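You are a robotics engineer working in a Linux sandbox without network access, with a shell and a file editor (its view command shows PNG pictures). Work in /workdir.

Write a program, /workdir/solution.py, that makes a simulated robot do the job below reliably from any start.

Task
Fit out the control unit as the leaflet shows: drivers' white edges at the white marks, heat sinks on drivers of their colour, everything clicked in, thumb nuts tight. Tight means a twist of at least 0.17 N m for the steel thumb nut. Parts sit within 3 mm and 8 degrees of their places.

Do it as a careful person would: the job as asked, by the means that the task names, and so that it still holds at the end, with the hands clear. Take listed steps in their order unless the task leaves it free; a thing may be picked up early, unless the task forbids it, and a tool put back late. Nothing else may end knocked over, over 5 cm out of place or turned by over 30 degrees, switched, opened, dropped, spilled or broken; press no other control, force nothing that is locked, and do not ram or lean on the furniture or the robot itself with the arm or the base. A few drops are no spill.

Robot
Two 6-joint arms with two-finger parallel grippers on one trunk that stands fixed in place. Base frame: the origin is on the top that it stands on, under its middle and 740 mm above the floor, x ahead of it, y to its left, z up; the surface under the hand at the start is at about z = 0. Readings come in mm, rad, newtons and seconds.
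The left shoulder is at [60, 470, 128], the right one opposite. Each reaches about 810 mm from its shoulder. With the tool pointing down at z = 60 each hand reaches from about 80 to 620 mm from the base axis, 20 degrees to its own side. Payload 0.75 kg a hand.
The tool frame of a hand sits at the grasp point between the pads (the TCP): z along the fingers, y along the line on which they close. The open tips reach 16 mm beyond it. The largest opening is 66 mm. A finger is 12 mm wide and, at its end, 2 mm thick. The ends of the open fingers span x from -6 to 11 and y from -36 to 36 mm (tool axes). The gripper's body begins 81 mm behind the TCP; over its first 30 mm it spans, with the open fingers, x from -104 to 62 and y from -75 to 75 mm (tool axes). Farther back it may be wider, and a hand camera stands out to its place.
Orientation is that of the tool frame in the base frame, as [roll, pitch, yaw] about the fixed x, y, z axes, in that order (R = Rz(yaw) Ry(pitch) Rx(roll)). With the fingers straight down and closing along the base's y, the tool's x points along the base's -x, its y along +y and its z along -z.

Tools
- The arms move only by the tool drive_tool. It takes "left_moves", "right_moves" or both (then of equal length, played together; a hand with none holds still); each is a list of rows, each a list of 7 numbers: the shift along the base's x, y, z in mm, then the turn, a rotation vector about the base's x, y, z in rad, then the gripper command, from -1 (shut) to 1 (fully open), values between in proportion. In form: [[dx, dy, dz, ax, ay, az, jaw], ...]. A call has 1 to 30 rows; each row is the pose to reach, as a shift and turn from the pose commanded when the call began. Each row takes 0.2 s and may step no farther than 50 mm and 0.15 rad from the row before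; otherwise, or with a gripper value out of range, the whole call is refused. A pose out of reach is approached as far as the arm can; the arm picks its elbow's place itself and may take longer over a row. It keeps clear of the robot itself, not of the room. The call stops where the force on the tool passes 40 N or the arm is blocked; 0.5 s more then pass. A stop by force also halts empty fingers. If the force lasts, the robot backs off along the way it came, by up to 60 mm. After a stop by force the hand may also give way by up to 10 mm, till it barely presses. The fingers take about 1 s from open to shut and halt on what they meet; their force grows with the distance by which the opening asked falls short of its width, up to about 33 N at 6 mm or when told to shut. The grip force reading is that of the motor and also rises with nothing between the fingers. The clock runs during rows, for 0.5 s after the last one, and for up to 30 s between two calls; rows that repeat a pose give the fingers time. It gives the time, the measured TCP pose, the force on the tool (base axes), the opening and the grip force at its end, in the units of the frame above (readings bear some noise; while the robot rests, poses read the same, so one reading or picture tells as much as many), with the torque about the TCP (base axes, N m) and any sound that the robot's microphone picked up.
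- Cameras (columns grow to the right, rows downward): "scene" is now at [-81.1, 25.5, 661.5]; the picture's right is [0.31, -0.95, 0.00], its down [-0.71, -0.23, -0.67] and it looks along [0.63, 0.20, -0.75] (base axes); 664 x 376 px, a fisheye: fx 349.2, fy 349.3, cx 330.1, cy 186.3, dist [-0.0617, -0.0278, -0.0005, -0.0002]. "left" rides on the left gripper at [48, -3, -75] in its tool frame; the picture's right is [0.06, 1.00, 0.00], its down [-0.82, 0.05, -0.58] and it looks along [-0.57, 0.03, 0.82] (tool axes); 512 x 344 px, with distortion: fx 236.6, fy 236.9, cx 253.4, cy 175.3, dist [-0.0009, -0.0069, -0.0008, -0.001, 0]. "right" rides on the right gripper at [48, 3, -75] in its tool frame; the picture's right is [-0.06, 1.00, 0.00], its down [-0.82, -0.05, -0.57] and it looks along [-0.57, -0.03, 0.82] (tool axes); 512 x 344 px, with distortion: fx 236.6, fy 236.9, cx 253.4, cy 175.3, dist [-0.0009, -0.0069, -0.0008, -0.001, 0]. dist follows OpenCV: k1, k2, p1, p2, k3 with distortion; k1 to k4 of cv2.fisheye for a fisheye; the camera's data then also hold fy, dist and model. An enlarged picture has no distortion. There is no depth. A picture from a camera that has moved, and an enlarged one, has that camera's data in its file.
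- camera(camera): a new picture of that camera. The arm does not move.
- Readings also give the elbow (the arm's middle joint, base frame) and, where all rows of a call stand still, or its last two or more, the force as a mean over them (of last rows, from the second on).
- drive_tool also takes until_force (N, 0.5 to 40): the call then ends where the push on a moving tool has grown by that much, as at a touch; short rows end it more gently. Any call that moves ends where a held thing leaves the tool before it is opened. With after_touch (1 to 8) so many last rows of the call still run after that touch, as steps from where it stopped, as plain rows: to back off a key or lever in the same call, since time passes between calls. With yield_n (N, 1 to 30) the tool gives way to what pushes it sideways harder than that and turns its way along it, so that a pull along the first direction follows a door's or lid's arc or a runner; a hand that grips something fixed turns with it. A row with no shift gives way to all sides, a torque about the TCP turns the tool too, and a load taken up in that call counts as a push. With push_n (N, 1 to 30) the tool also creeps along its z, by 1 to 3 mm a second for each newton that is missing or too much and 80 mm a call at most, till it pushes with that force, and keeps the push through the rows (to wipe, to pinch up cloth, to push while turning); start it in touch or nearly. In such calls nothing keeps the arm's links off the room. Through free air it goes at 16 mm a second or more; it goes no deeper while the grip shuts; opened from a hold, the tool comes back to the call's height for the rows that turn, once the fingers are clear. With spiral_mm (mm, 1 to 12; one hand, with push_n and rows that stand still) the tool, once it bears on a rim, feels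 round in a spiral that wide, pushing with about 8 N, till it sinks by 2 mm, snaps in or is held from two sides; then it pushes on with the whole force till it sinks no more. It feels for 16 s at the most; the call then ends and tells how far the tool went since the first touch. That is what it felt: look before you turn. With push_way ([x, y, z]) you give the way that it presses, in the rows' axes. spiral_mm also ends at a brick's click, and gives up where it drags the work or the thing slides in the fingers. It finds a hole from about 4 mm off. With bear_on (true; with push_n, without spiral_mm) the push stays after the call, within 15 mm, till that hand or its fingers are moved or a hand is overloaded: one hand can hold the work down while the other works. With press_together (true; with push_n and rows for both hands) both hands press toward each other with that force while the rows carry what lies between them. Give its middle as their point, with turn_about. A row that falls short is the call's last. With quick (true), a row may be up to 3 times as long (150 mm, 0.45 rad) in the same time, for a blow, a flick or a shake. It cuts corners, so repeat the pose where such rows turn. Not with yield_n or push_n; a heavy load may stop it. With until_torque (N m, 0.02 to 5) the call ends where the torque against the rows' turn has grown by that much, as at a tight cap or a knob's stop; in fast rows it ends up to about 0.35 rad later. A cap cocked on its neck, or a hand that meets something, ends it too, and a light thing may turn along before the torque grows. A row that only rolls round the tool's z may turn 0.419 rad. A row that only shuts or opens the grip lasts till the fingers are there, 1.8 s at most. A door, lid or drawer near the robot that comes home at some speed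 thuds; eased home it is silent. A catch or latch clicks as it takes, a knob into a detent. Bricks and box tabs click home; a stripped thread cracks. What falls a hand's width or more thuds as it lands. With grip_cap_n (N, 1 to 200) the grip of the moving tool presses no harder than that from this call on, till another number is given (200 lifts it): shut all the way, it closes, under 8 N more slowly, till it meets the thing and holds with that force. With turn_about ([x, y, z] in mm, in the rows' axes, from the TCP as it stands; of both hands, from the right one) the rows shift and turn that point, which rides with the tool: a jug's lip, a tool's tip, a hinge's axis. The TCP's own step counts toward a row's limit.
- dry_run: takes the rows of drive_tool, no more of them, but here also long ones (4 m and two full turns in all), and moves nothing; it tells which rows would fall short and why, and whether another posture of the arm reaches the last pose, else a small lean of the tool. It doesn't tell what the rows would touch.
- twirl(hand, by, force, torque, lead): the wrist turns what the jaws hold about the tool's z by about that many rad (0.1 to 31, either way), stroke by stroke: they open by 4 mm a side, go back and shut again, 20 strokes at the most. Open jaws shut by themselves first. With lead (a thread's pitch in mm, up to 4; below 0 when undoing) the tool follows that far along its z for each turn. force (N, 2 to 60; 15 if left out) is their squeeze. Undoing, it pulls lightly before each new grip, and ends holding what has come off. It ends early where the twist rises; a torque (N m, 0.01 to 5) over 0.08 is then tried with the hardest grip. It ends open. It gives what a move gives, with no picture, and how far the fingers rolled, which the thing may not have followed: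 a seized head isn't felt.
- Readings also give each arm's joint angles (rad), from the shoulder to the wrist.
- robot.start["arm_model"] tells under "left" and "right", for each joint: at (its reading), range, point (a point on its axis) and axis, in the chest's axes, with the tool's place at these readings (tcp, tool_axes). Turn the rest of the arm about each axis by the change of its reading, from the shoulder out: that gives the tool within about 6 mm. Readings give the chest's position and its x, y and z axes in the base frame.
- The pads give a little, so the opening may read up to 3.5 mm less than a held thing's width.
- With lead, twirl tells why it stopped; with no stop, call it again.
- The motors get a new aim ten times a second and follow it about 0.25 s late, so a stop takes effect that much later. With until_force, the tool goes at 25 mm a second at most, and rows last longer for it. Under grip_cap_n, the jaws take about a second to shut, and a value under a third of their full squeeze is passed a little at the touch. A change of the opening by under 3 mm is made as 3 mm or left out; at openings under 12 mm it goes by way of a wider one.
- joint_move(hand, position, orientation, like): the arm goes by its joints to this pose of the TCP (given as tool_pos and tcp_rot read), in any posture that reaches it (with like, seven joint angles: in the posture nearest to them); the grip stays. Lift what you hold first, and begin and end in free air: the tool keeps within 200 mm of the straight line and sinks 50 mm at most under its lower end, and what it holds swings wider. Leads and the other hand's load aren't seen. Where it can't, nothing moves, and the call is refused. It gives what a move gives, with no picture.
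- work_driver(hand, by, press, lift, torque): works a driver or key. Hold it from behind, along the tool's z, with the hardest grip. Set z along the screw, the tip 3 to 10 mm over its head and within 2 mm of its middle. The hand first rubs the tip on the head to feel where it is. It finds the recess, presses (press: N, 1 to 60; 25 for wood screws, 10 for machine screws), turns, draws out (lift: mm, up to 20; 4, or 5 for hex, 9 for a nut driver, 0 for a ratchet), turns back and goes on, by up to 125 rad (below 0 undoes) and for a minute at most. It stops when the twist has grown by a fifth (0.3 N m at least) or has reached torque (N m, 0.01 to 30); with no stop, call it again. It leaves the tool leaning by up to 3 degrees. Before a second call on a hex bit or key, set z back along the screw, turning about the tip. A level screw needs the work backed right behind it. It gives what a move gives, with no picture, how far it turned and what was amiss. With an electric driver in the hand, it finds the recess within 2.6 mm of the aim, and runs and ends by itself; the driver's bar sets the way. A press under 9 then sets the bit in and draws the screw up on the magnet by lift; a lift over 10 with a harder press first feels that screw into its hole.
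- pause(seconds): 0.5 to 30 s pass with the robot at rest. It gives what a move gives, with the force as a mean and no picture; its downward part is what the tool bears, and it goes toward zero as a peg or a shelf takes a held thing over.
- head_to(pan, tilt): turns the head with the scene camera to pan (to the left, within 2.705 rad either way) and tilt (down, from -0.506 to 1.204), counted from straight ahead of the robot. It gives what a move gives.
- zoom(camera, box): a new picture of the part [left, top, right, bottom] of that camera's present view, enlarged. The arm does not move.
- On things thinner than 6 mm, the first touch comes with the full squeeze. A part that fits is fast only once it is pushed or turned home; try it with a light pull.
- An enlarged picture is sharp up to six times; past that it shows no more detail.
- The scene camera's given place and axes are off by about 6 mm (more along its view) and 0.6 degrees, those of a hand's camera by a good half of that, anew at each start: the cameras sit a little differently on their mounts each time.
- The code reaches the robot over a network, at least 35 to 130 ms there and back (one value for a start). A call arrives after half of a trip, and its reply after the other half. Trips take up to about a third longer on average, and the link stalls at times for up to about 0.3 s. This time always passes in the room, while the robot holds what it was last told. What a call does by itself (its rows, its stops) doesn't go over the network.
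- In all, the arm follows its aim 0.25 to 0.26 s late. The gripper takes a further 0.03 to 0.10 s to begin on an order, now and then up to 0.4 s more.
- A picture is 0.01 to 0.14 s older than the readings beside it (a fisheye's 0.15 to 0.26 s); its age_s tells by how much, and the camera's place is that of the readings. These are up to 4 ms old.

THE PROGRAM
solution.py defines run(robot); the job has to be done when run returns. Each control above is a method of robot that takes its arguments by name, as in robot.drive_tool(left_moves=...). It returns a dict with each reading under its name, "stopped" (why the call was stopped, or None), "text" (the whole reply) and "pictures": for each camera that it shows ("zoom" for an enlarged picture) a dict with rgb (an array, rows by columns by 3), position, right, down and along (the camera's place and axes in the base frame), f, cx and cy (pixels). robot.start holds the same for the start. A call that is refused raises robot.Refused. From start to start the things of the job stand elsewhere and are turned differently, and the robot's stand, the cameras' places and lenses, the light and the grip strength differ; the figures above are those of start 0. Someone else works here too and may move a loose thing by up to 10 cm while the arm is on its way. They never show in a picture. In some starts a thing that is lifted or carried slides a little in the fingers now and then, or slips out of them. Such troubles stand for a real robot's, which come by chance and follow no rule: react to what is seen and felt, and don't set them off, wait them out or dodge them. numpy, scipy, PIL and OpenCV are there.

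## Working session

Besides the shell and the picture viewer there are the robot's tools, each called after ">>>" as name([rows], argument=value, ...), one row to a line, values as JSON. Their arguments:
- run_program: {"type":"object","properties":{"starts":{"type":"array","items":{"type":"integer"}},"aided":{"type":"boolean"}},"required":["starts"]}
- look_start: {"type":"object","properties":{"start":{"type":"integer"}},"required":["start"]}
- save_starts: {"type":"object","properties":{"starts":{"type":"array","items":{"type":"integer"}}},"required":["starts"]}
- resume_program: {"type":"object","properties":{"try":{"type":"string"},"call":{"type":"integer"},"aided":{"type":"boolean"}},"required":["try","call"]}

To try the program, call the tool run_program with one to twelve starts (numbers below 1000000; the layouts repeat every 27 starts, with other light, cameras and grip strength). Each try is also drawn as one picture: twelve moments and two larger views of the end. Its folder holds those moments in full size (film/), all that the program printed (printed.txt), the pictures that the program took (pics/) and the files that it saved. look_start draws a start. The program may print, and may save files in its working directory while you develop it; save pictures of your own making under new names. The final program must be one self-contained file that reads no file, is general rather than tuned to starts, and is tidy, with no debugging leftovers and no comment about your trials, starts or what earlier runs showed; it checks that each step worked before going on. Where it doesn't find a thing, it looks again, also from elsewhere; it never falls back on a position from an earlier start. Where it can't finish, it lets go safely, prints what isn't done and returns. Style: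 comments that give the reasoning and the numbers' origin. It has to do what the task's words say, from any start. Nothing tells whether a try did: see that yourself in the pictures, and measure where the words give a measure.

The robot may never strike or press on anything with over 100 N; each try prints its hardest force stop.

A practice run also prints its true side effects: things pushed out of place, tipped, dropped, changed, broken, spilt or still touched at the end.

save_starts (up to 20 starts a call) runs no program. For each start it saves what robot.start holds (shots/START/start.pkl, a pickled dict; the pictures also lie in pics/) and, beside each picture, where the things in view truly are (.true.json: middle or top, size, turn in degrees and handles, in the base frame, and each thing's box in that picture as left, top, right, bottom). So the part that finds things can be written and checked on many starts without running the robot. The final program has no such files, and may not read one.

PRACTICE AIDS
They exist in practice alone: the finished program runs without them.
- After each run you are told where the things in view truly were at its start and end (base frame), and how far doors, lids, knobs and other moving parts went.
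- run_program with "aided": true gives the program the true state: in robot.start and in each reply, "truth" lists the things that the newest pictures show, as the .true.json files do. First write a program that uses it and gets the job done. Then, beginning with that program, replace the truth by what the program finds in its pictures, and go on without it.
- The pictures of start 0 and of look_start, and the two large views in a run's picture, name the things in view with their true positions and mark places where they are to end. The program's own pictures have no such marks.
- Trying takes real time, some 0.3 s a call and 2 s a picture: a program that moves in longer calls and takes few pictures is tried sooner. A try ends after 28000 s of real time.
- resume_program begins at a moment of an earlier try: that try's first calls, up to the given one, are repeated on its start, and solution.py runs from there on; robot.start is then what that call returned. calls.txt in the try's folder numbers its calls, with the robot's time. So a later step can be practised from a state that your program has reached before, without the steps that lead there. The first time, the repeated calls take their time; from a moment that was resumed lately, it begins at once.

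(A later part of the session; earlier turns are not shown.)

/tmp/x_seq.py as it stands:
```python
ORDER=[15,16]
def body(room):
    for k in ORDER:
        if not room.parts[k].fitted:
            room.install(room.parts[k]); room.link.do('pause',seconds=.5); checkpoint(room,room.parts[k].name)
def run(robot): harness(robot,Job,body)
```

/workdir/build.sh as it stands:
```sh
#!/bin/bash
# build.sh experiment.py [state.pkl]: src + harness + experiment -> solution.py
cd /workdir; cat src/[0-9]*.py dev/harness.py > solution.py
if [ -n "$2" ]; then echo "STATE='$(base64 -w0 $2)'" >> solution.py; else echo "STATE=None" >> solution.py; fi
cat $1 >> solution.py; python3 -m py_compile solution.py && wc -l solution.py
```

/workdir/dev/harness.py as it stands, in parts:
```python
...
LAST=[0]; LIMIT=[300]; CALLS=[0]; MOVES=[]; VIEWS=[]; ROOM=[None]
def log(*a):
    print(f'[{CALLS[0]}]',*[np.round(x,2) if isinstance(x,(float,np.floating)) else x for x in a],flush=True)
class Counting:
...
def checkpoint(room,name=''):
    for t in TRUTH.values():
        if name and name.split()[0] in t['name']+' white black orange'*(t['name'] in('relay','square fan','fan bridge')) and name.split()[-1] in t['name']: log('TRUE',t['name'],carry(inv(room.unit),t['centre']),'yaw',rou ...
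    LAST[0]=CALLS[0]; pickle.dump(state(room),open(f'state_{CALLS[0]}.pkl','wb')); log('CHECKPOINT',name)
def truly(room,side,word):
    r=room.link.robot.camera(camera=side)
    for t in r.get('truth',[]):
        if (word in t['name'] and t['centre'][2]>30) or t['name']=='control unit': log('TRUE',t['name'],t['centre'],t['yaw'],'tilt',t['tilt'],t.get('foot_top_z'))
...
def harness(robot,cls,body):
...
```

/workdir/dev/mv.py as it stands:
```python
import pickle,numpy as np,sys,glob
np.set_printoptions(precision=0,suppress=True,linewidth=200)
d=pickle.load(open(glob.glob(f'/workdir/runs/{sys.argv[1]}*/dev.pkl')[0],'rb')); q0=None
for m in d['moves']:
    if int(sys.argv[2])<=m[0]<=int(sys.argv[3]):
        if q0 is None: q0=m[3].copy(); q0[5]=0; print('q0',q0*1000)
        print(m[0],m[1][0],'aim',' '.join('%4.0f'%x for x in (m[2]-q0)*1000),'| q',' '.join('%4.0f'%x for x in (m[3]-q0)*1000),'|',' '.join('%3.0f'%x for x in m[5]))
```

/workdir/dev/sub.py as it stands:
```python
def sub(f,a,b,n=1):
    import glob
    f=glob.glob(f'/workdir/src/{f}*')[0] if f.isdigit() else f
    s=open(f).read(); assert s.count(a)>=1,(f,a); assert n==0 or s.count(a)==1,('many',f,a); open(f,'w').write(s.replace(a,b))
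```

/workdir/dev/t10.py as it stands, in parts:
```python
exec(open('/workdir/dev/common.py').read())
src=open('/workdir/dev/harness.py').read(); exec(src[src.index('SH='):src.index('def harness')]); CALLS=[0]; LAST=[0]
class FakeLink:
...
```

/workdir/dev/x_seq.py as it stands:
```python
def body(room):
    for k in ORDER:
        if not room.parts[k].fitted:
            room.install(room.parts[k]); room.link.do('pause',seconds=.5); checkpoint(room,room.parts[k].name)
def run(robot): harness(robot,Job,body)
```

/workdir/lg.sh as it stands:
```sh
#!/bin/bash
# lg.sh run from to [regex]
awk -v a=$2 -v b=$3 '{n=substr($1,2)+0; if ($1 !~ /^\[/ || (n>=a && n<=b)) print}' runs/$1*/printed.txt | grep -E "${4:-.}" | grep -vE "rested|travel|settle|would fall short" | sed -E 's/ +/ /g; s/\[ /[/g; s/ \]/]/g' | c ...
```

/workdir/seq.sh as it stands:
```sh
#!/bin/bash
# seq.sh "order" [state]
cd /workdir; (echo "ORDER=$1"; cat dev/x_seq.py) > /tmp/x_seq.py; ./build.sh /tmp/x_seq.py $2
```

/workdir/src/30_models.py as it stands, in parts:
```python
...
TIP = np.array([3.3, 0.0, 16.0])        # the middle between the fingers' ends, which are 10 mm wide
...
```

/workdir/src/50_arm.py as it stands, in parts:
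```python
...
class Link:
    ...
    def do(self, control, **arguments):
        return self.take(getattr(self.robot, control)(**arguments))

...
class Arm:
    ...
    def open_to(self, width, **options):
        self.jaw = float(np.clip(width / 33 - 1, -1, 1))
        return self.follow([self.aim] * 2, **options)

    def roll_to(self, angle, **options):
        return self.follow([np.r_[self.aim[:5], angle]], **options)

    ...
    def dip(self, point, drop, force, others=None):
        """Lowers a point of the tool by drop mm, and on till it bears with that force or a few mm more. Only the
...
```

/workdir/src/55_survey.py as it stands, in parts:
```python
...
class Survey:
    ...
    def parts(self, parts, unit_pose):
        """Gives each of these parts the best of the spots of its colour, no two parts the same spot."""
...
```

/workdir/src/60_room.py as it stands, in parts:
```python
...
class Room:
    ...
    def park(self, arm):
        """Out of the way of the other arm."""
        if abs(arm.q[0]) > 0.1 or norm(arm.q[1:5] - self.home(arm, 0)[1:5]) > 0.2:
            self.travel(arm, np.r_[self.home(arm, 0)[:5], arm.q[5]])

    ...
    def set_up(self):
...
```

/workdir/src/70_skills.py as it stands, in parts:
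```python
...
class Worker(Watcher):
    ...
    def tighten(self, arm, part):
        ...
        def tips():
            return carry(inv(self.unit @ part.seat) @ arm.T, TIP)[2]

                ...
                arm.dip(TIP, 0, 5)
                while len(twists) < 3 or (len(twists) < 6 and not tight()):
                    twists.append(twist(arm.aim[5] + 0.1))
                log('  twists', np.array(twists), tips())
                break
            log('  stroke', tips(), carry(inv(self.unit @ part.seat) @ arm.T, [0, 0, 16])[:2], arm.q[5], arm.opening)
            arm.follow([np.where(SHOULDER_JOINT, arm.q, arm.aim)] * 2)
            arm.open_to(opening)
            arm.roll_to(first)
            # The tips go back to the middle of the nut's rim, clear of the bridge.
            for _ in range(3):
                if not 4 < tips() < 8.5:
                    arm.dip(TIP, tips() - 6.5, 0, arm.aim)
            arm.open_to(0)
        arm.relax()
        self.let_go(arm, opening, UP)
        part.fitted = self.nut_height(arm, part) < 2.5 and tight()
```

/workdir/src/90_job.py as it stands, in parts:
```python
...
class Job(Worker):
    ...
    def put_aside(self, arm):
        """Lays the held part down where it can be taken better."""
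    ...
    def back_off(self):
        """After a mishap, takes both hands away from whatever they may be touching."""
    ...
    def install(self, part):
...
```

```bash
cd /workdir && W=140 ./lg.sh 048 160 262 '^\[' | grep -E "PLAN|ASIDE|TROUBLE|STOP|stroke|twists|nut height|CHECK|TRUE|SPIRAL|HEARD|TEXT| unit" | head -40; grep rested runs/048_start1/printed.txt | sed -E 's/ +/ /g' | sed -n 5,14p; python3 dev/mv.py 048 285 325
```

```text
[166] unit 0.76 275 [-0.5 -0.46 0.05 -0.02 0.14 -0.05] z -0.18
[171] STOPPED drive_tool stopped in row 2 (left hand): it sank and bears again, or is held from two sides; the commanded pose is now the mea
[176] unit 0.64 395 [-1.13 -2.51 0.15 0.13 0.03 -0.53] z -0.03
[176] nut height 0.5 [0.39 -0.32 6.88 0. 0. -0.]
[180] unit 0.69 379 [0.4 0.16 -0.34 -0.01 -0. 0.17] z -0.38
[182] unit 0.75 390 [-0.26 -0.04 0.11 0.04 0.01 -0.16] z -0.27
[189] stroke 5.34 [1.6 0.04] 2.2 22.8
[198] stroke 7.9 [-0.51 0.23] 2.2 22.8
[204] stroke 6.3 [-0.81 0.34] 2.2 22.8
[212] stroke 6.48 [-0.69 0.18] 2.2 22.4
[218] stroke 6.78 [-1.34 0.1] 2.21 22.8
[224] stroke 5.26 [-0.37 0.14] 2.21 22.8
[231] stroke 5.67 [-1.17 0.32] 2.2 22.8
[237] stroke 3.93 [-0.41 0.3] 2.2 22.8
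[244] STOPPED drive_tool stopped in row 10 (left hand): the torque grew by the amount asked; the commanded pose is now the measured one
[248] twists [0.28 0.34 0.4] 6.79
[252] unit 0.56 329 [-1.4 -0.33 -0.01 -0.14 -0.14 -0.78] z -0.28
[252] nut height 0.51 [0.25 0.17 0.55 0. 0. 0.]
[253] TRUE steel thumb nut [-105.15 271.24 7.97] yaw 109 tilt 0
[253] CHECKPOINT steel nut
[253] PLAN steel nut 3 right 1 0.0 0.18 right 0.0 0.02
[150] rested [-1.98 -2.55 -2.53 -1.72 4.5 1.92] 1 [0. 0. 0. 0. 0. 0.]
[162] rested [ 0.36 -6.21 12.1 3.34 -2.01 -0.33] 2 [0. 0. 0. 0. 0. 0.]
[175] rested [ 0.34 2.29 -21.23 -0.18 11.86 -2.92] 1 [0. 0. 0. 0. 0. 0.]
[179] rested [-0.03 1.92 -7.51 -2.47 3.59 5.96] 2 [0. 0. 0. 0. 0. 0.]
[181] rested [-0.04 3.62 5.99 3.59 -3.78 0.89] 3 [-0.01 0.38 -1.5 -0.49 0.72 1.48]
[251] rested [ 0.95 -19.79 26.8 -1.81 -17.08 25.05] 1 [0. 0. 0. 0. 0. 0.]
[263] rested [-5.09 -1.43 -1.84 6.69 14.89 -3.39] 5 [0. 0. 0. 0. 0. 0.]
[264] rested [-1.07 -4.4 4.49 2.74 1.5 -3.48] 6 [-2.47 -0.46 -0.59 2.96 7.91 -1.08]
[278] rested [-1.73 -6.45 6.04 7.28 -1.21 -3.92] 7 [0. 0. 0. 0. 0. 0.]
[328] rested [ 4.59 -12.86 19.43 -4.01 -9.65 5.99] 8 [-0.59 -2.21 2.07 3.67 -0.41 -1.34]
q0 [1261.  641. 1021.  -70. 1534.    0.]
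286 r aim   -1   24   -2    0    7  133 | q    0    0    0    0    0  132 |  -4 -12  -1
287 r aim    0    0    0    0    0  132 | q   -1   -0    0    2   -0  132 |  -1  -4  -2
288 r aim    0   30    0    0    0  132 | q    0   -2    3   -0   -5  132 |  -3 -12   6
289 r aim    0   30    0    0    0 2212 | q   -2    7  -11   -0   22 2198 |  -5 -16   6
290 r aim    0    7    0    0    0 2212 | q   -2   10  -17    2   24 2203 |  -6 -16  -6
291 r aim    0    7    0    0    0 2212 | q   -2   10  -17    0   10 2204 |   0   2   1
292 r aim    0    7    0    0    0 -2500 | q   -1    8   -5    5   -1 -2495 |  -1  -1  -0
293 r aim    0    7    0    0    0 -2500 | q   -1    8   -6    5    2 -2501 |  -2  -4  -1
294 r aim    0   38    0    0    0 -2500 | q   -2   11  -11    5    7 -2501 |  -5 -14   4
295 r aim    0   38    0    0    0 2212 | q    3   20  -22    2   18 2203 |  -2  -3   7
296 r aim    0   20    0    0    0 2212 | q    3   18  -19    2   15 2210 |  -3  -6   1
297 r aim    0   20    0    0    0 2212 | q    3   19  -18    2    9 2209 |   1   0   1
298 r aim    0   20    0    0    0 -2500 | q   -4   16  -12    7    7 -2495 |  -2  -8  -2
299 r aim    0  -11    0    0    0 -2500 | q   -3   17  -13    5    8 -2503 |   2   4  -2
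300 r aim    0  -10    0    0    0 -2500 | q   -3   15  -12    5    6 -2502 |   2   4  -2
301 r aim    0  -10    0    0    0 -2500 | q   -1   14  -10    5    3 -2501 |   4   9  -0
302 r aim    0   44    0    0    0 -2500 | q   -2   14  -11    5    4 -2501 |  -1  -3  10
303 r aim    0   44    0    0    0 2212 | q    3   20  -16    4    9 2196 |  -1  -3   6
304 r aim    0   20    0    0    0 2212 | q    3   21  -18    4   13 2203 |  -4  -9  -1
305 r aim    0   20    0    0    0 2212 | q    2   21  -18    4   14 2202 |  -2  -4  -1
306 r aim    0   20    0    0    0 -2500 | q   -4   18   -4    7   -2 -2499 |  -0  -3  -2
307 r aim    0  -15    0    0    0 -2500 | q   -4   12  -18    7    7 -2506 |   4  15   1
308 r aim    0  -15    0    0    0 -2500 | q   -3   10  -15    5    4 -2503 |   4  11  -0
309 r aim    0   40    0    0    0 -2500 | q   -3   12  -20    4    9 -2503 |  -3 -11   8
310 r aim    0   40    0    0    0 2212 | q    8   14  -16    5    2 2196 |  -2   0   6
311 r aim    0   14    0    0    0 2212 | q    6   15  -18    5    9 2204 |  -2   2   2
312 r aim    0   14    0    0    0 2212 | q    3   15  -18    4   13 2203 |  -2  -3  -0
313 r aim    0   14    0    0    0 -2500 | q   -0   16   -9    5    1 -2499 |  -1   0  -1
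314 r aim    0  -13    0    0    0 -2500 | q    0   16   -9    5    5 -2504 |   0   3  -3
315 r aim    0  -12    0    0    0 -2500 | q   -0   14  -10    5    4 -2504 |   1   3  -2
316 r aim    0  -12    0    0    0 -2500 | q   -1   14  -11    7    6 -2505 |   2   6  -0
317 r aim    0   44    0    0    0 -2500 | q   -0   16  -15    5   10 -2504 |  -5 -12   6
318 r aim    0   44    0    0    0 2212 | q    3   18  -12    5    6 2195 |  -2  -4   8
319 r aim    0   18    0    0    0 2212 | q    3   24  -21    5   16 2200 |  -3  -5  -0
320 r aim    0   18    0    0    0 2212 | q    3   23  -20   -2   13 2206 |  -2  -4  -2
321 r aim    0   18    0    0    0 -2500 | q  -16   21   -8   -5   10 -2489 |   2  -9  -3
322 r aim    0  -13    0    0    0 -2500 | q  -15   19  -10   -2   11 -2501 |   6   6  -3
323 r aim    0  -12    0    0    0 -2500 | q  -15   20  -13   -2   13 -2501 |   5   6  -1
324 r aim    0  -11    0    0    0 -2500 | q  -15   19  -14   -2   12 -2501 |   4   5  -2
325 r aim    0  -11    0    0    0 -2500 | q   -5   18  -12    5    9 -2504 |   1   5  -2
```

```bash
cd /workdir && cat > /tmp/e.py <<'E'
exec(open('dev/sub.py').read())
sub('70',"""            arm.roll_to(first)
            # The tips go back to the middle of the nut's rim, clear of the bridge.
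            for _ in range(3):
                if not 4 < tips() < 8.5:
                    arm.dip(TIP, tips() - 6.5, 0, arm.aim)
            arm.open_to(0)
""","""            # The tips go back up the nut's side, clear of the bridge. While the shoulder sticks, more is asked of it.
            extra = 0
            for _ in range(6):
                before = tips()
                if not 5 < before < 9.5:
                    arm.dip(TIP, before - 7 + np.copysign(extra, before - 7), 0, arm.aim)
                    extra = extra + 2 if abs(tips() - before) < 1 else 0
            truly(self, 'scene', 'none'); log('  level', tips())
            arm.roll_to(first)
            truly(self, 'scene', 'none')
            arm.open_to(0)
""")
E
python3 /tmp/e.py; ./seq.sh "[16]" runs/048_start1/state_253.pkl
```

```text
2251 solution.py
```

>>> resume_program(try="048_start1", call=253, aided=true)

```text
start 1: the program ran to its end; ended at 641 s after 109 calls; force stops 0; side effects: none; picture: runs/049_start1/film.png
truly, at the start (base frame, mm): control unit middle [314.0, 46.0, 47.0], turned -174.0 degrees; fan bridge middle [384.0, 280.0, 7.0], turned -92.0 degrees; red motor driver middle [166.0, 261.0, 7.0], turned -22.0 degrees; green motor driver middle [180.0, 460.0, 7.0], turned 167.0 degrees; blue motor driver middle [147.0, 182.0, 7.0], turned -118.0 degrees; purple motor driver middle [97.0, 348.0, 7.0], turned 133.0 degrees; red heat sink middle [297.0, 353.0, 7.0], turned 80.0 degrees; green heat sink middle [240.0, 157.0, 7.0], turned -134.0 degrees; blue heat sink middle [221.0, 452.0, 7.0], turned 165.0 degrees; purple heat sink middle [308.0, 150.0, 7.0], turned -20.0 degrees; red blade fuse middle [366.0, -286.0, 3.0], turned 149.0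 degrees; blue blade fuse middle [340.0, -93.0, 3.0], turned -143.0 degrees; yellow blade fuse middle [186.0, -63.0, 3.0], turned -167.0 degrees; relay middle [217.0, -302.0, 15.0], turned -95.0 degrees; green terminal block middle [127.0, -354.0, 6.0], turned -167.0 degrees; orange terminal block middle [152.0, -196.0, 6.0], turned 56.0 degrees
truly, at the end (base frame, mm): control unit middle [315.0, 50.0, 47.0], turned -176.0 degrees; fan bridge middle [317.0, 28.0, 82.0], turned 4.0 degrees; red motor driver middle [166.0, 261.0, 7.0], turned -22.0 degrees; green motor driver middle [180.0, 460.0, 7.0], turned 167.0 degrees; blue motor driver middle [147.0, 182.0, 7.0], turned -118.0 degrees; purple motor driver middle [97.0, 348.0, 7.0], turned 133.0 degrees; green heat sink middle [240.0, 157.0, 7.0], turned -134.0 degrees; blue heat sink middle [221.0, 452.0, 7.0], turned 165.0 degrees; purple heat sink middle [308.0, 150.0, 7.0], turned -20.0 degrees; blue blade fuse middle [340.0, -93.0, 3.0], turned -143.0 degrees; yellow blade fuse middle [186.0, -63.0, 3.0], turned -167.0 degrees; relay middle [217.0, -302.0, 15.0], turned -95.0 degrees; green terminal block middle [127.0, -354.0, 6.0], turned -167.0 degrees; orange terminal block middle [152.0, -196.0, 6.0], turned 56.0 degrees; steel thumb nut middle [412.0, 35.0, 91.0], turned 88.0 degrees; steel thumb nut middle [222.0, 21.0, 91.0], turned -177.0 degrees
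02 -2.12  0.   -0.    0.  ]
[282]   miss [ 0.16  0.06  0.    0.03 -0.3  -0.02] 2.05
[283]   height [ 0.13 -0.05  5.35 -0.01 -0.01 -0.01] [-2.5, -12.3, 1.0]
[283]   height [ 0.13 -0.05  5.35 -0.01 -0.01 -0.01] [-2.5, -12.3, 1.0]
[283]   height [ 0.13 -0.05  5.35 -0.01 -0.01 -0.01] [-2.5, -12.3, 1.0]
[283]   height [ 0.13 -0.05  5.35 -0.01 -0.01 -0.01] [-2.5, -12.3, 1.0]
[286]   stroke 8.47 [-0.49  1.43] 2.2 23.0
[289] TRUE control unit [316.0, 50.0, 47.0] -175.0 tilt 0 [0.0, 94.0]
[289]   level 8.33
[291] TRUE control unit [316.0, 50.0, 47.0] -175.0 tilt 0 [0.0, 94.0]
[294]   stroke 7.12 [ 0.97 -1.57] 2.2 22.8
[297] TRUE control unit [315.0, 50.0, 47.0] -176.0 tilt 0 [0.0, 94.0]
[297]   level 6.96
[299] TRUE control unit [315.0, 50.0, 47.0] -176.0 tilt 0 [0.0, 94.0]
[302]   stroke 5.08 [ 0.11 -0.05] 2.2 22.6
[307] TRUE control unit [315.0, 50.0, 47.0] -176.0 tilt 0 [0.0, 94.0]
[307]   level 5.45
[309] TRUE control unit [315.0, 50.0, 47.0] -176.0 tilt 0 [0.0, 94.0]
[312]   stroke 7.99 [ 0.34 -0.57] 2.2 22.8
[315] TRUE control unit [315.0, 50.0, 47.0] -176.0 tilt 0 [0.0, 94.0]
[315]   level 7.87
[317] TRUE control unit [315.0, 50.0, 47.0] -176.0 tilt 0 [0.0, 94.0]
[320]   stroke 5.98 [ 0.21 -0.35] 2.2 22.8
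[323] TRUE control unit [315.0, 50.0, 47.0] -176.0 tilt 0 [0.0, 94.0]
[323]   level 5.88
[325] TRUE control unit [315.0, 50.0, 47.0] -176.0 tilt 0 [0.0, 94.0]
[328]   stroke 2.94 [ 0.37 -0.05] 2.2 22.8
[332] TRUE control unit [315.0, 50.0, 47.0] -176.0 tilt 0 [0.0, 94.0]
[332]   level 5.45
[334] TRUE control unit [315.0, 50.0, 47.0] -176.0 tilt 0 [0.0, 94.0]
[337]   stroke 8.72 [ 0.76 -0.72] 2.2 22.8
[340] TRUE control unit [315.0, 50.0, 47.0] -176.0 tilt 0 [0.0, 94.0]
[340]   level 8.72
[342] TRUE control unit [315.0, 50.0, 47.0] -176.0 tilt 0 [0.0, 94.0]
[345]   stroke 6.45 [ 0.4  -0.25] 2.19 22.8
[348] TRUE control unit [315.0, 50.0, 47.0] -176.0 tilt 0 [0.0, 94.0]
[348]   level 6.64
[350] TRUE control unit [315.0, 50.0, 47.0] -176.0 tilt 0 [0.0, 94.0]
[353] STOPPED drive_tool stopped in row 15 (right hand): the torque grew by the amount asked; the commanded pose is now the measured one
[357]   twists [0.29 0.37 0.31] 5.22
[360]       rested [-1.01 -7.71 -5.6   0.04  3.3  14.9 ] 1 [0. 0. 0. 0. 0. 0.]
[361]   unit 0.55 784 [ 0.07  0.11  0.02  0.14 -0.06 -0.04] z -0.76
[361]   nut height 0.5 [-0.04  0.12  0.12  0.   -0.   -0.  ]
[362] TRUE steel thumb nut [90.99 21.09 91.92] yaw -1 tilt 0
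[362] CHECKPOINT steel nut
[362] END real 155.61 cpu 3.64 sim 641.4
```

```bash
cd /workdir && cat > /tmp/e.py <<'E'
exec(open('dev/sub.py').read())
sub('70',"""            truly(self, 'scene', 'none'); log('  level', tips())
""","")
sub('70',"""            truly(self, 'scene', 'none')
""","")
s=open('src/90_job.py').read()
s+='''
    def clear_hands(self):
        """Lays down whatever is still held, and draws both hands away from the work."""
        for _ in range(3):
            try:
                self.back_off()
                for arm in self.arms:
                    if arm.held:
                        self.put_aside(arm)
                    self.park(arm)
                return
            except Trouble as trouble:
                print(f'While clearing the hands: {trouble}')


def run(robot):
    job = Job(robot)
    try:
        job.set_up()
        for part in job.parts:
            job.install(part)
    except (Trouble, robot.Refused) as trouble:
        print(f'Giving up: {trouble}')
    if job.unit is not None:
        job.clear_hands()
    missing = [part.name for part in job.parts if not part.fitted]
    print('Not fitted: ' + ', '.join(missing) if missing else 'The control unit is fitted out.')
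'''
open('src/90_job.py','w').write(s)
E
python3 /tmp/e.py; cat > dev/x_all.py <<'E'
LIMIT[0]=450
def body(room):
    report=[]
    for k,part in enumerate(room.parts):
        if part.fitted or (part.kind=='sink' and not room.parts[k-4].fitted) or (k>14 and not room.parts[14].fitted): continue
        c=CALLS[0]; n=len(TROUBLES)
        try: room.install(part)
        except (Trouble,SystemError) as e:
            log('FAILED',part.name,e); LAST[0]=CALLS[0]; room.clear_hands()
        room.link.do('pause',seconds=.5); checkpoint(room,part.name); report.append(f"{k}:{CALLS[0]-c}{'!'*(len(TROUBLES)-n)}{'' if part.fitted else ' FAILED'}")
    room.clear_hands(); room.link.robot.camera(camera='scene'); print('\n'*3+' '*1500); print('REPORT',' '.join(report))
def run(robot): harness(robot,Job,body)
E
python3 - <<'E'
exec(open('/workdir/dev/sub.py').read())
sub('/workdir/dev/harness.py',"def log(*a):\n","TROUBLES=[]\ndef log(*a):\n    if a[0]=='TROUBLE': TROUBLES.append(a)\n")
E
./build.sh dev/x_all.py
```

```text
2284 solution.py
```

>>> run_program(starts=[5,12,13,3], aided=true)

```text
start 5: the program ran to its end; ended at 2626 s after 1574 calls; force stops 1, the hardest at 40 N; side effects: none; picture: runs/050_start5/film.png
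truly, at the start (base frame, mm): control unit middle [336.0, 94.0, 47.0], turned -91.0 degrees; fan bridge middle [459.0, 385.0, 7.0], turned -95.0 degrees; red motor driver middle [226.0, 267.0, 7.0], turned -163.0 degrees; green motor driver middle [200.0, 322.0, 7.0], turned 93.0 degrees; blue motor driver middle [192.0, 127.0, 7.0], turned -135.0 degrees; purple motor driver middle [146.0, 365.0, 7.0], turned 47.0 degrees; red heat sink middle [395.0, 276.0, 7.0], turned -70.0 degrees; green heat sink middle [354.0, 232.0, 7.0], turned 40.0 degrees; red blade fuse middle [428.0, -140.0, 3.0], turned 62.0 degrees; blue blade fuse middle [481.0, -21.0, 3.0], turned 119.0 degrees; yellow blade fuse middle [359.0, -188.0, 3.0], turned -68.0 degrees; relay middle [194.0, 35.0, 7.0], turned -75.0 degrees; green terminal block middle [339.0, -83.0, 6.0], turned 55.0 degrees; orange terminal block middle [147.0, -13.0, 6.0], turned 94.0 degrees; steel thumb nut middle [424.0, -75.0, 7.0], turned 110.0 degrees; steel thumb nut middle [336.0, -254.0, 7.0], turned -6.0 degrees
truly, at the end (base frame, mm): control unit middle [367.0, 296.0, 47.0], turned -85.0 degrees; fan bridge middle [388.0, 298.0, 82.0], turned 95.0 degrees; red motor driver middle [384.0, 352.0, 52.0], turned -85.0 degrees; green motor driver middle [387.0, 316.0, 52.0], turned -85.0 degrees; purple motor driver middle [393.0, 244.0, 53.0], turned -85.0 degrees; red heat sink middle [386.0, 352.0, 65.0], turned 95.0 degrees; green heat sink middle [389.0, 316.0, 65.0], turned 96.0 degrees; blue heat sink middle [392.0, 280.0, 65.0], turned -85.0 degrees; blue blade fuse middle [333.0, 340.0, 56.0], turned 96.0 degrees; relay middle [338.0, 290.0, 61.0], turned 96.0 degrees; green terminal block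 middle [340.0, 258.0, 57.0], turned -85.0 degrees; orange terminal block middle [342.0, 229.0, 57.0], turned -85.0 degrees; steel thumb nut middle [381.0, 393.0, 91.0], turned 37.0 degrees; steel thumb nut middle [396.0, 203.0, 91.0], turned -99.0 degrees; square fan middle [388.0, 298.0, 93.0], turned -85.0 degrees; driver rack middle [269.0, 365.0, 6.0], turned -90.0 degrees
ap
[1564]     press 18 [1.7, -2.1, 21.3] [373.51 299.97  89.63]
[1565]   height [ 0.07 -0.25  0.19  0.   -0.01 -0.02] [-0.6, -0.9, 2.0]
[1567]       rested [-0.7   2.59  1.73  0.07 -1.32 -3.91] 4 [ 1.86 -0.53 -0.73 -0.66  0.96  3.94]
[1567]   sounds ['snap']
[1568]   unit 0.63 282 [ 0.22  0.5   0.16 -0.08  0.05 -0.25] z -0.35
[1568]    seated scores [0.77 0.77 0.73 0.72 0.75 0.6  0.77]
[1568]   seated black fan 0.77 906 [ 0.59 -0.51  0.43  0.95  1.15  0.03]
[1569] TRUE fan bridge [ 2.44 35.34 82.37] yaw -179 tilt 0
[1569] TRUE square fan [ 3.51 36.25 99.37] yaw 1 tilt 1
[1569] CHECKPOINT black fan
[1571]       rested [ 0.62 -2.37  5.38  0.05 -4.01 -3.64] 5 [ 1.18  0.38 -0.03 -0.48  0.32  1.78]
[1572]       rested [ 1.23 -1.2  -0.36  0.01 -0.4   3.24] 43 [ 3.61  0.28 -1.15  0.    1.26  6.48]
[1572]   travel left 1 12 30



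                                                                                                                                                                                                                                                                                                                                                                                                                                                                                                                                                                                                                                                                                                                                                                                                                                                                                                                                                                                                                                                                                                                                                                                                                                                                                                                                                                                                                                                                                                                                                            
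REPORT 0:28 1:116 2:34 3:61 4:31 5:38 6:85 7:33 8:180!! 9:163!! 10:92! 11:78 12:54 13:52 14:78!! 15:156! 16:177! 17:34
[1574] END real 2042.67 cpu 146.14 sim 2626.0

start 12: the program ran to its end; ended at 2241 s after 1462 calls; force stops 1, the hardest at 40 N; side effects: none; picture: runs/050_start12/film.png
truly, at the start (base frame, mm): control unit middle [297.0, 146.0, 47.0], turned 176.0 degrees; fan bridge middle [435.0, 469.0, 7.0], turned 100.0 degrees; red motor driver middle [246.0, 379.0, 7.0], turned 91.0 degrees; green motor driver middle [195.0, 485.0, 7.0], turned -146.0 degrees; blue motor driver middle [90.0, 200.0, 7.0], turned -63.0 degrees; purple motor driver middle [260.0, 447.0, 10.0], turned -41.0 degrees; red heat sink middle [385.0, 268.0, 7.0], turned -112.0 degrees; green heat sink middle [341.0, 258.0, 7.0], turned -112.0 degrees; purple heat sink middle [368.0, 371.0, 7.0], turned -117.0 degrees; red blade fuse middle [477.0, -78.0, 3.0], turned -147.0 degrees; blue blade fuse middle [318.0, -344.0, 3.0], turned -76.0 degrees; yellow blade fuse middle [471.0, 31.0, 3.0], turned 13.0 degrees; relay middle [187.0, 34.0, 7.0], turned -76.0 degrees; green terminal block middle [452.0, 115.0, 6.0], turned 171.0 degrees; orange terminal block middle [289.0, -114.0, 8.0], turned 158.0 degrees; steel thumb nut middle [400.0, -51.0, 7.0], turned -88.0 degrees
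truly, at the end (base frame, mm): control unit middle [297.0, 147.0, 47.0], turned 176.0 degrees; fan bridge middle [295.0, 125.0, 82.0], turned 176.0 degrees; red motor driver middle [349.0, 121.0, 52.0], turned 176.0 degrees; blue motor driver middle [278.0, 126.0, 52.0], turned 176.0 degrees; purple motor driver middle [242.0, 129.0, 52.0], turned 176.0 degrees; red heat sink middle [349.0, 120.0, 65.0], turned -4.0 degrees; green heat sink middle [313.0, 122.0, 65.0], turned -4.0 degrees; blue heat sink middle [277.0, 125.0, 65.0], turned 177.0 degrees; purple heat sink middle [242.0, 127.0, 65.0], turned 176.0 degrees; red blade fuse middle [139.0, -114.0, 3.0], turned 11.0 degrees; blue blade fuse middle [346.0, 174.0, 55.0], turned -5.0 degrees; yellow blade fuse middle [327.0, 380.0, 3.0], turned 72.0 degrees; relay middle [295.0, 177.0, 61.0], turned -4.0 degrees; green terminal block middle [263.0, 180.0, 57.0], turned -4.0 degrees; orange terminal block middle [234.0, 182.0, 57.0], turned -4.0 degrees; steel thumb nut middle [390.0, 119.0, 91.0], turned 54.0 degrees
[297.89 116.48  91.97]
[1451] HEARD snap
[1451]     press 22 [-3.7, -0.3, 16.8] [297.74 114.03  90.96]
[1452]   height [ 0.41 -4.03 -0.03 -3.74 -2.4   0.16] [-8.9, -16.5, -11.3]
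[1454]       rested [ 1.4  -4.35 12.89 -0.57 -6.18 -1.05] 63 [ 6.44 -5.88 -3.26 -0.06  8.71 10.33]
[1454]   sounds ['snap']
[1455]   unit 0.6 666 [ 0.05  0.97  0.16  0.11 -0.12 -0.21] z -0.22
[1455]    seated scores [0.72 0.66 0.28 0.66 0.72 0.73 0.73]
[1455]   seated black fan 0.72 907 [-0.09 -0.23  0.13  0.84 -0.09 -0.09]
[1456] TRUE fan bridge [ 3.05 13.45 82.2 ] yaw 0 tilt 0
[1456] CHECKPOINT black fan
[1457]       rested [ 1.32  0.   -0.   -0.01  0.01  2.32] 2 [0. 0. 0. 0. 0. 0.]
[1459]       rested [  2.52 -25.57  50.45   0.24 -20.88   0.45] 64 [ 6.89 -7.5   2.59 -0.28  6.14  9.75]
[1459]   travel right 1 27 30



                                                                                                                                                                                                                                                                                                                                                                                                                                                                                                                                                                                                                                                                                                                                                                                                                                                                                                                                                                                                                                                                                                                                                                                                                                                                                                                                                                                                                                                                                                                                                            
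REPORT 0:129 1:103 2:32 3:146 4:31 5:30 6:79 7:29 8:63!!!!!!!!!! FAILED 9:129!! 10:50!!!!!!!!!! FAILED 11:85 12:76 13:67 14:35 15:127 16:124 17:40
[1462] END real 1734.13 cpu 163.02 sim 2240.4

start 13: the program ran to its end; ended at 4403 s after 2655 calls; force stops 7, the hardest at 47 N; side effects: none; picture: runs/050_start13/film.png
truly, at the start (base frame, mm): control unit middle [253.0, 44.0, 47.0], turned -172.0 degrees; fan bridge middle [358.0, 380.0, 7.0], turned 85.0 degrees; red motor driver middle [88.0, 120.0, 7.0], turned -155.0 degrees; green motor driver middle [92.0, 344.0, 7.0], turned -63.0 degrees; blue motor driver middle [329.0, 175.0, 7.0], turned -24.0 degrees; purple motor driver middle [43.0, 280.0, 7.0], turned 121.0 degrees; red heat sink middle [229.0, 308.0, 7.0], turned -99.0 degrees; green heat sink middle [274.0, 149.0, 7.0], turned -50.0 degrees; blue heat sink middle [366.0, 215.0, 7.0], turned -131.0 degrees; purple heat sink middle [313.0, 226.0, 7.0], turned -108.0 degrees; red blade fuse middle [86.0, 42.0, 3.0], turned 23.0 degrees; blue blade fuse middle [445.0, -238.0, 3.0], turned 102.0 degrees; relay middle [175.0, -92.0, 7.0], turned 155.0 degrees; green terminal block middle [118.0, -255.0, 6.0], turned -133.0 degrees; orange terminal block middle [386.0, -158.0, 6.0], turned -148.0 degrees; steel thumb nut middle [405.0, -285.0, 7.0], turned 171.0 degrees
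truly, at the end (base frame, mm): control unit middle [269.0, 71.0, 47.0], turned -171.0 degrees; fan bridge middle [273.0, 49.0, 83.0], turned -171.0 degrees; blue motor driver middle [255.0, 46.0, 52.0], turned -171.0 degrees; green heat sink middle [291.0, 50.0, 65.0], turned 9.0 degrees; blue heat sink middle [255.0, 45.0, 65.0], turned 9.0 degrees; purple heat sink middle [219.0, 39.0, 65.0], turned 10.0 degrees; blue blade fuse middle [311.0, 108.0, 55.0], turned 10.0 degrees; relay middle [175.0, -92.0, 7.0], turned 155.0 degrees; green terminal block middle [229.0, 95.0, 57.0], turned 9.0 degrees; orange terminal block middle [365.0, -186.0, 6.0], turned -159.0 degrees; steel thumb nut middle [399.0, -281.0, 7.0], turned 178.0 degrees; steel thumb nut middle [269.0, -256.0, 7.0], turned -99.0 degrees; square fan middle [286.0, -157.0, 8.0], turned 112.0 degrees; fuse rack middle [169.0, -270.0, 7.0], turned -90.0 degrees; driver rack middle [169.0, 265.0, 6.0], turned -90.0 degrees; kit carton middle [604.0, -560.0, 35.0], turned -96.0 degrees
[2611]   see black fan 6 0.54 0.14 [108.98 389.25   7.05] moved [-41.02  89.25  -0.95] tilt 5.59
[2611]   see black fan 180 0.59 0.27 [124.03 382.94  27.84] moved [-25.97  82.94  19.84] tilt 43.59
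[2647] FAILED black fan dev limit
[2649]       rested [-5.93 -2.27 -0.16 -0.    3.28 -3.05] 10 [0. 0. 0. 0. 0. 0.]
[2650]       rested [-2.65  0.89 -1.   -0.    2.16  1.36] 67 [0. 0. 0. 0. 0. 0.]
[2650]   travel left 1 13 30
[2652] TRUE fan bridge [ 7.54 16.4  83.  ] yaw 0 tilt 0
[2652] TRUE square fan [ 26.26 221.96   8.  ] yaw -77 tilt 0
[2652] CHECKPOINT black fan
[2653]       rested [ 2.26 -0.75  0.87 -0.    1.9   1.26] 11 [0. 0. 0. 0. 0. 0.]
[2654]       rested [-1.76  0.93 -1.37  0.01  2.42  0.27] 68 [-1.04  0.35 -0.39 -0.    0.85  0.54]



                                                                                                                                                                                                                                                                                                                                                                                                                                                                                                                                                                                                                                                                                                                                                                                                                                                                                                                                                                                                                                                                                                                                                                                                                                                                                                                                                                                                                                                                                                                                                            
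REPORT 0:37 1:133 2:80!! 3:228 4:28 5:29 6:31 7:35 8:180!!! 9:113!! 10:173!!! 11:239!!!!!!!!!! FAILED 12:60 13:458!!!!!!! FAILED 14:34 15:142!!!!!!!!!! FAILED 16:119!!!!!!!!!! FAILED 17:456!!!!!! FAILED
[2655] END real 3248.19 cpu 601.04 sim 4403.2

start 3: the program ran to its end; ended at 2040 s after 1380 calls; force stops 4, the hardest at 47 N; side effects: none; picture: runs/050_start3/film.png
truly, at the start (base frame, mm): control unit middle [419.0, 78.0, 47.0], turned 86.0 degrees; fan bridge middle [196.0, 92.0, 7.0], turned -61.0 degrees; red motor driver middle [197.0, 335.0, 8.0], turned 112.0 degrees; green motor driver middle [313.0, 525.0, 7.0], turned -36.0 degrees; blue motor driver middle [263.0, 308.0, 9.0], turned 164.0 degrees; purple motor driver middle [213.0, 394.0, 12.0], turned -74.0 degrees; red heat sink middle [410.0, 286.0, 7.0], turned 162.0 degrees; green heat sink middle [295.0, 205.0, 7.0], turned -88.0 degrees; blue heat sink middle [452.0, 341.0, 7.0], turned -117.0 degrees; purple heat sink middle [314.0, 269.0, 7.0], turned -92.0 degrees; red blade fuse middle [191.0, -113.0, 3.0], turned 172.0 degrees; blue blade fuse middle [189.0, -247.0, 3.0], turned 137.0 degrees; yellow blade fuse middle [399.0, -137.0, 3.0], turned 37.0 degrees; relay middle [345.0, -141.0, 7.0], turned 171.0 degrees; green terminal block middle [115.0, -80.0, 6.0], turned -128.0 degrees; orange terminal block middle [241.0, -154.0, 6.0], turned -179.0 degrees
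truly, at the end (base frame, mm): control unit middle [412.0, 79.0, 47.0], turned 81.0 degrees; fan bridge middle [390.0, 82.0, 83.0], turned -98.0 degrees; green motor driver middle [387.0, 64.0, 52.0], turned 81.0 degrees; blue motor driver middle [393.0, 100.0, 52.0], turned 82.0 degrees; red heat sink middle [380.0, 29.0, 65.0], turned 81.0 degrees; green heat sink middle [386.0, 65.0, 65.0], turned -98.0 degrees; blue heat sink middle [391.0, 100.0, 65.0], turned 82.0 degrees; purple heat sink middle [397.0, 136.0, 65.0], turned -99.0 degrees; blue blade fuse middle [435.0, 28.0, 55.0], turned -98.0 degrees; yellow blade fuse middle [438.0, 51.0, 55.0], turned -100.0 degrees; relay middle [442.0, 78.0, 61.0], turned -99.0 degrees; green terminal block middle [447.0, 110.0, 57.0], turned 82.0 degrees; orange terminal block middle [451.0, 139.0, 57.0], turned -99.0 degrees; steel thumb nut middle [521.0, 230.0, 7.0], turned 131.0 degrees; steel thumb nut middle [404.0, 176.0, 91.0], turned 142.0 degrees; square fan middle [390.0, 82.0, 93.0], turned -8.0 degrees
   press 18 [7.1, 16.4, 19.3] [388.84  84.98  89.39]
[1370]   height [ 0.02 -3.45 -0.69 -0.8  -2.59  0.13] [8.8, 14.1, -0.2]
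[1372]       rested [  0.5   17.6  -28.48   6.16   7.64  -1.42] 17 [  0.81   8.36 -25.64  -2.14  14.8    3.11]
[1372]   sounds ['snap']
[1373]   unit 0.62 443 [-0.11  0.1  -0.12  0.16  0.07  0.  ] z -0.24
[1373]    seated scores [0.72 0.72 0.72 0.72 0.72 0.71 0.72]
[1373]   seated black fan 0.72 744 [ 0.27  0.28 -0.13  0.09 -0.78  0.26]
[1374] TRUE fan bridge [-1.89 20.51 83.26] yaw -180 tilt 0
[1374] TRUE square fan [-1.88 20.5  93.26] yaw -90 tilt 0
[1374] CHECKPOINT black fan
[1375]       rested [ 0.85  0.52 -6.1   0.01  5.57  0.86] 2 [0. 0. 0. 0. 0. 0.]
[1377]       rested [-0.17  4.43 -4.61 -1.3   7.28 -1.42] 18 [  0.95  19.73 -44.35   0.97  16.8    2.4 ]
[1377]   travel right 1 26 30



                                                                                                                                                                                                                                                                                                                                                                                                                                                                                                                                                                                                                                                                                                                                                                                                                                                                                                                                                                                                                                                                                                                                                                                                                                                                                                                                                                                                                                                                                                                                                            
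REPORT 0:104 1:33 2:34 3:164 4:32 5:30 6:33 7:34 8:135 9:54 10:91 11:63 12:65 13:53 14:35 15:191!!!!!!!!!! FAILED 16:108 17:34
[1380] END real 1631.06 cpu 86.17 sim 2040.2
```

```bash
cd /workdir && for s in 5 12 3; do echo "== $s"; W=150 ./lg.sh 050_start$s 0 9999 '^\[' | grep -E "TROUBLE|FAILED|SPIRAL|CHECK|thud" | cut -c1-125 | uniq -f1 -c | sed -E 's/^ +1 //' ; done
```

```text
== 5
[79] CHECKPOINT set up
[101] SPIRAL t: 185.9
[107] CHECKPOINT red driver
[223] CHECKPOINT green driver
[257] CHECKPOINT blue driver
[318] CHECKPOINT purple driver
[349] CHECKPOINT red sink
[387] CHECKPOINT green sink
[472] CHECKPOINT blue sink
[505] CHECKPOINT purple sink
[564] SPIRAL t: 768.1
[587] TROUBLE the red fuse has not clicked in
[622] TROUBLE the unit is not where it was
[685] CHECKPOINT red fuse
      2 [737] TROUBLE the left hand does not see the blue fuse
[841] SPIRAL t: 1277.5
[848] CHECKPOINT blue fuse
[872] TROUBLE the left hand does not see the yellow fuse
[934] SPIRAL t: 1448.3
[940] CHECKPOINT yellow fuse
[988] SPIRAL t: 1561.3
[1018] CHECKPOINT white relay
[1072] CHECKPOINT green block
[1124] CHECKPOINT orange block
[1133] TROUBLE stopped in row 9 (left hand): the arm was blocked (forearm on something outside); the commanded pose is now th
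[1153] TROUBLE stopped in row 4 (left hand): the force on the tool passed its limit at 40 N (the readings are from after the 
[1202] CHECKPOINT orange bridge
[1259] TROUBLE the steel nut has slid in the fingers
[1358] CHECKPOINT steel nut
[1408] TROUBLE the steel nut has slid in the fingers
[1535] CHECKPOINT steel nut
[1569] CHECKPOINT black fan
== 12
[81] CHECKPOINT set up
[210] CHECKPOINT red driver
[313] CHECKPOINT green driver
[345] CHECKPOINT blue driver
[491] CHECKPOINT purple driver
[522] CHECKPOINT red sink
[552] CHECKPOINT green sink
[631] CHECKPOINT blue sink
[660] CHECKPOINT purple sink
[690] TROUBLE the left hand does not see the red fuse
      9 [694] TROUBLE there is no room to lay the red fuse down
[715] FAILED red fuse there is no room to lay the red fuse down
[723] CHECKPOINT red fuse
[724] HEARD thud
      2 [745] TROUBLE the left hand does not see the blue fuse
[852] CHECKPOINT blue fuse
     10 [870] TROUBLE there is no room to lay the yellow fuse down
[895] FAILED yellow fuse there is no room to lay the yellow fuse down
[902] CHECKPOINT yellow fuse
[927] HEARD thud
[959] SPIRAL t: 1277.0
[987] CHECKPOINT white relay
[1063] CHECKPOINT green block
[1130] CHECKPOINT orange block
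[1165] CHECKPOINT orange bridge
      2 [1292] CHECKPOINT steel nut
[1456] CHECKPOINT black fan
== 3
[81] CHECKPOINT set up
[185] CHECKPOINT red driver
[218] CHECKPOINT green driver
[252] CHECKPOINT blue driver
[416] CHECKPOINT purple driver
[448] CHECKPOINT red sink
[478] CHECKPOINT green sink
[511] CHECKPOINT blue sink
[545] CHECKPOINT purple sink
[616] SPIRAL t: 762.7
[680] CHECKPOINT red fuse
[728] SPIRAL t: 963.9
[734] CHECKPOINT blue fuse
[825] CHECKPOINT yellow fuse
[882] SPIRAL t: 1249.9
[888] CHECKPOINT white relay
[953] CHECKPOINT green block
[998] SPIRAL t: 1489.2
[1006] CHECKPOINT orange block
[1041] CHECKPOINT orange bridge
[1077] SPIRAL t: 1631.6
[1082] TROUBLE the steel nut is not on its stud
      9 [1101] TROUBLE the unit is not in view
[1229] FAILED steel nut the unit is not in view
      2 [1232] CHECKPOINT steel nut
[1374] CHECKPOINT black fan
```

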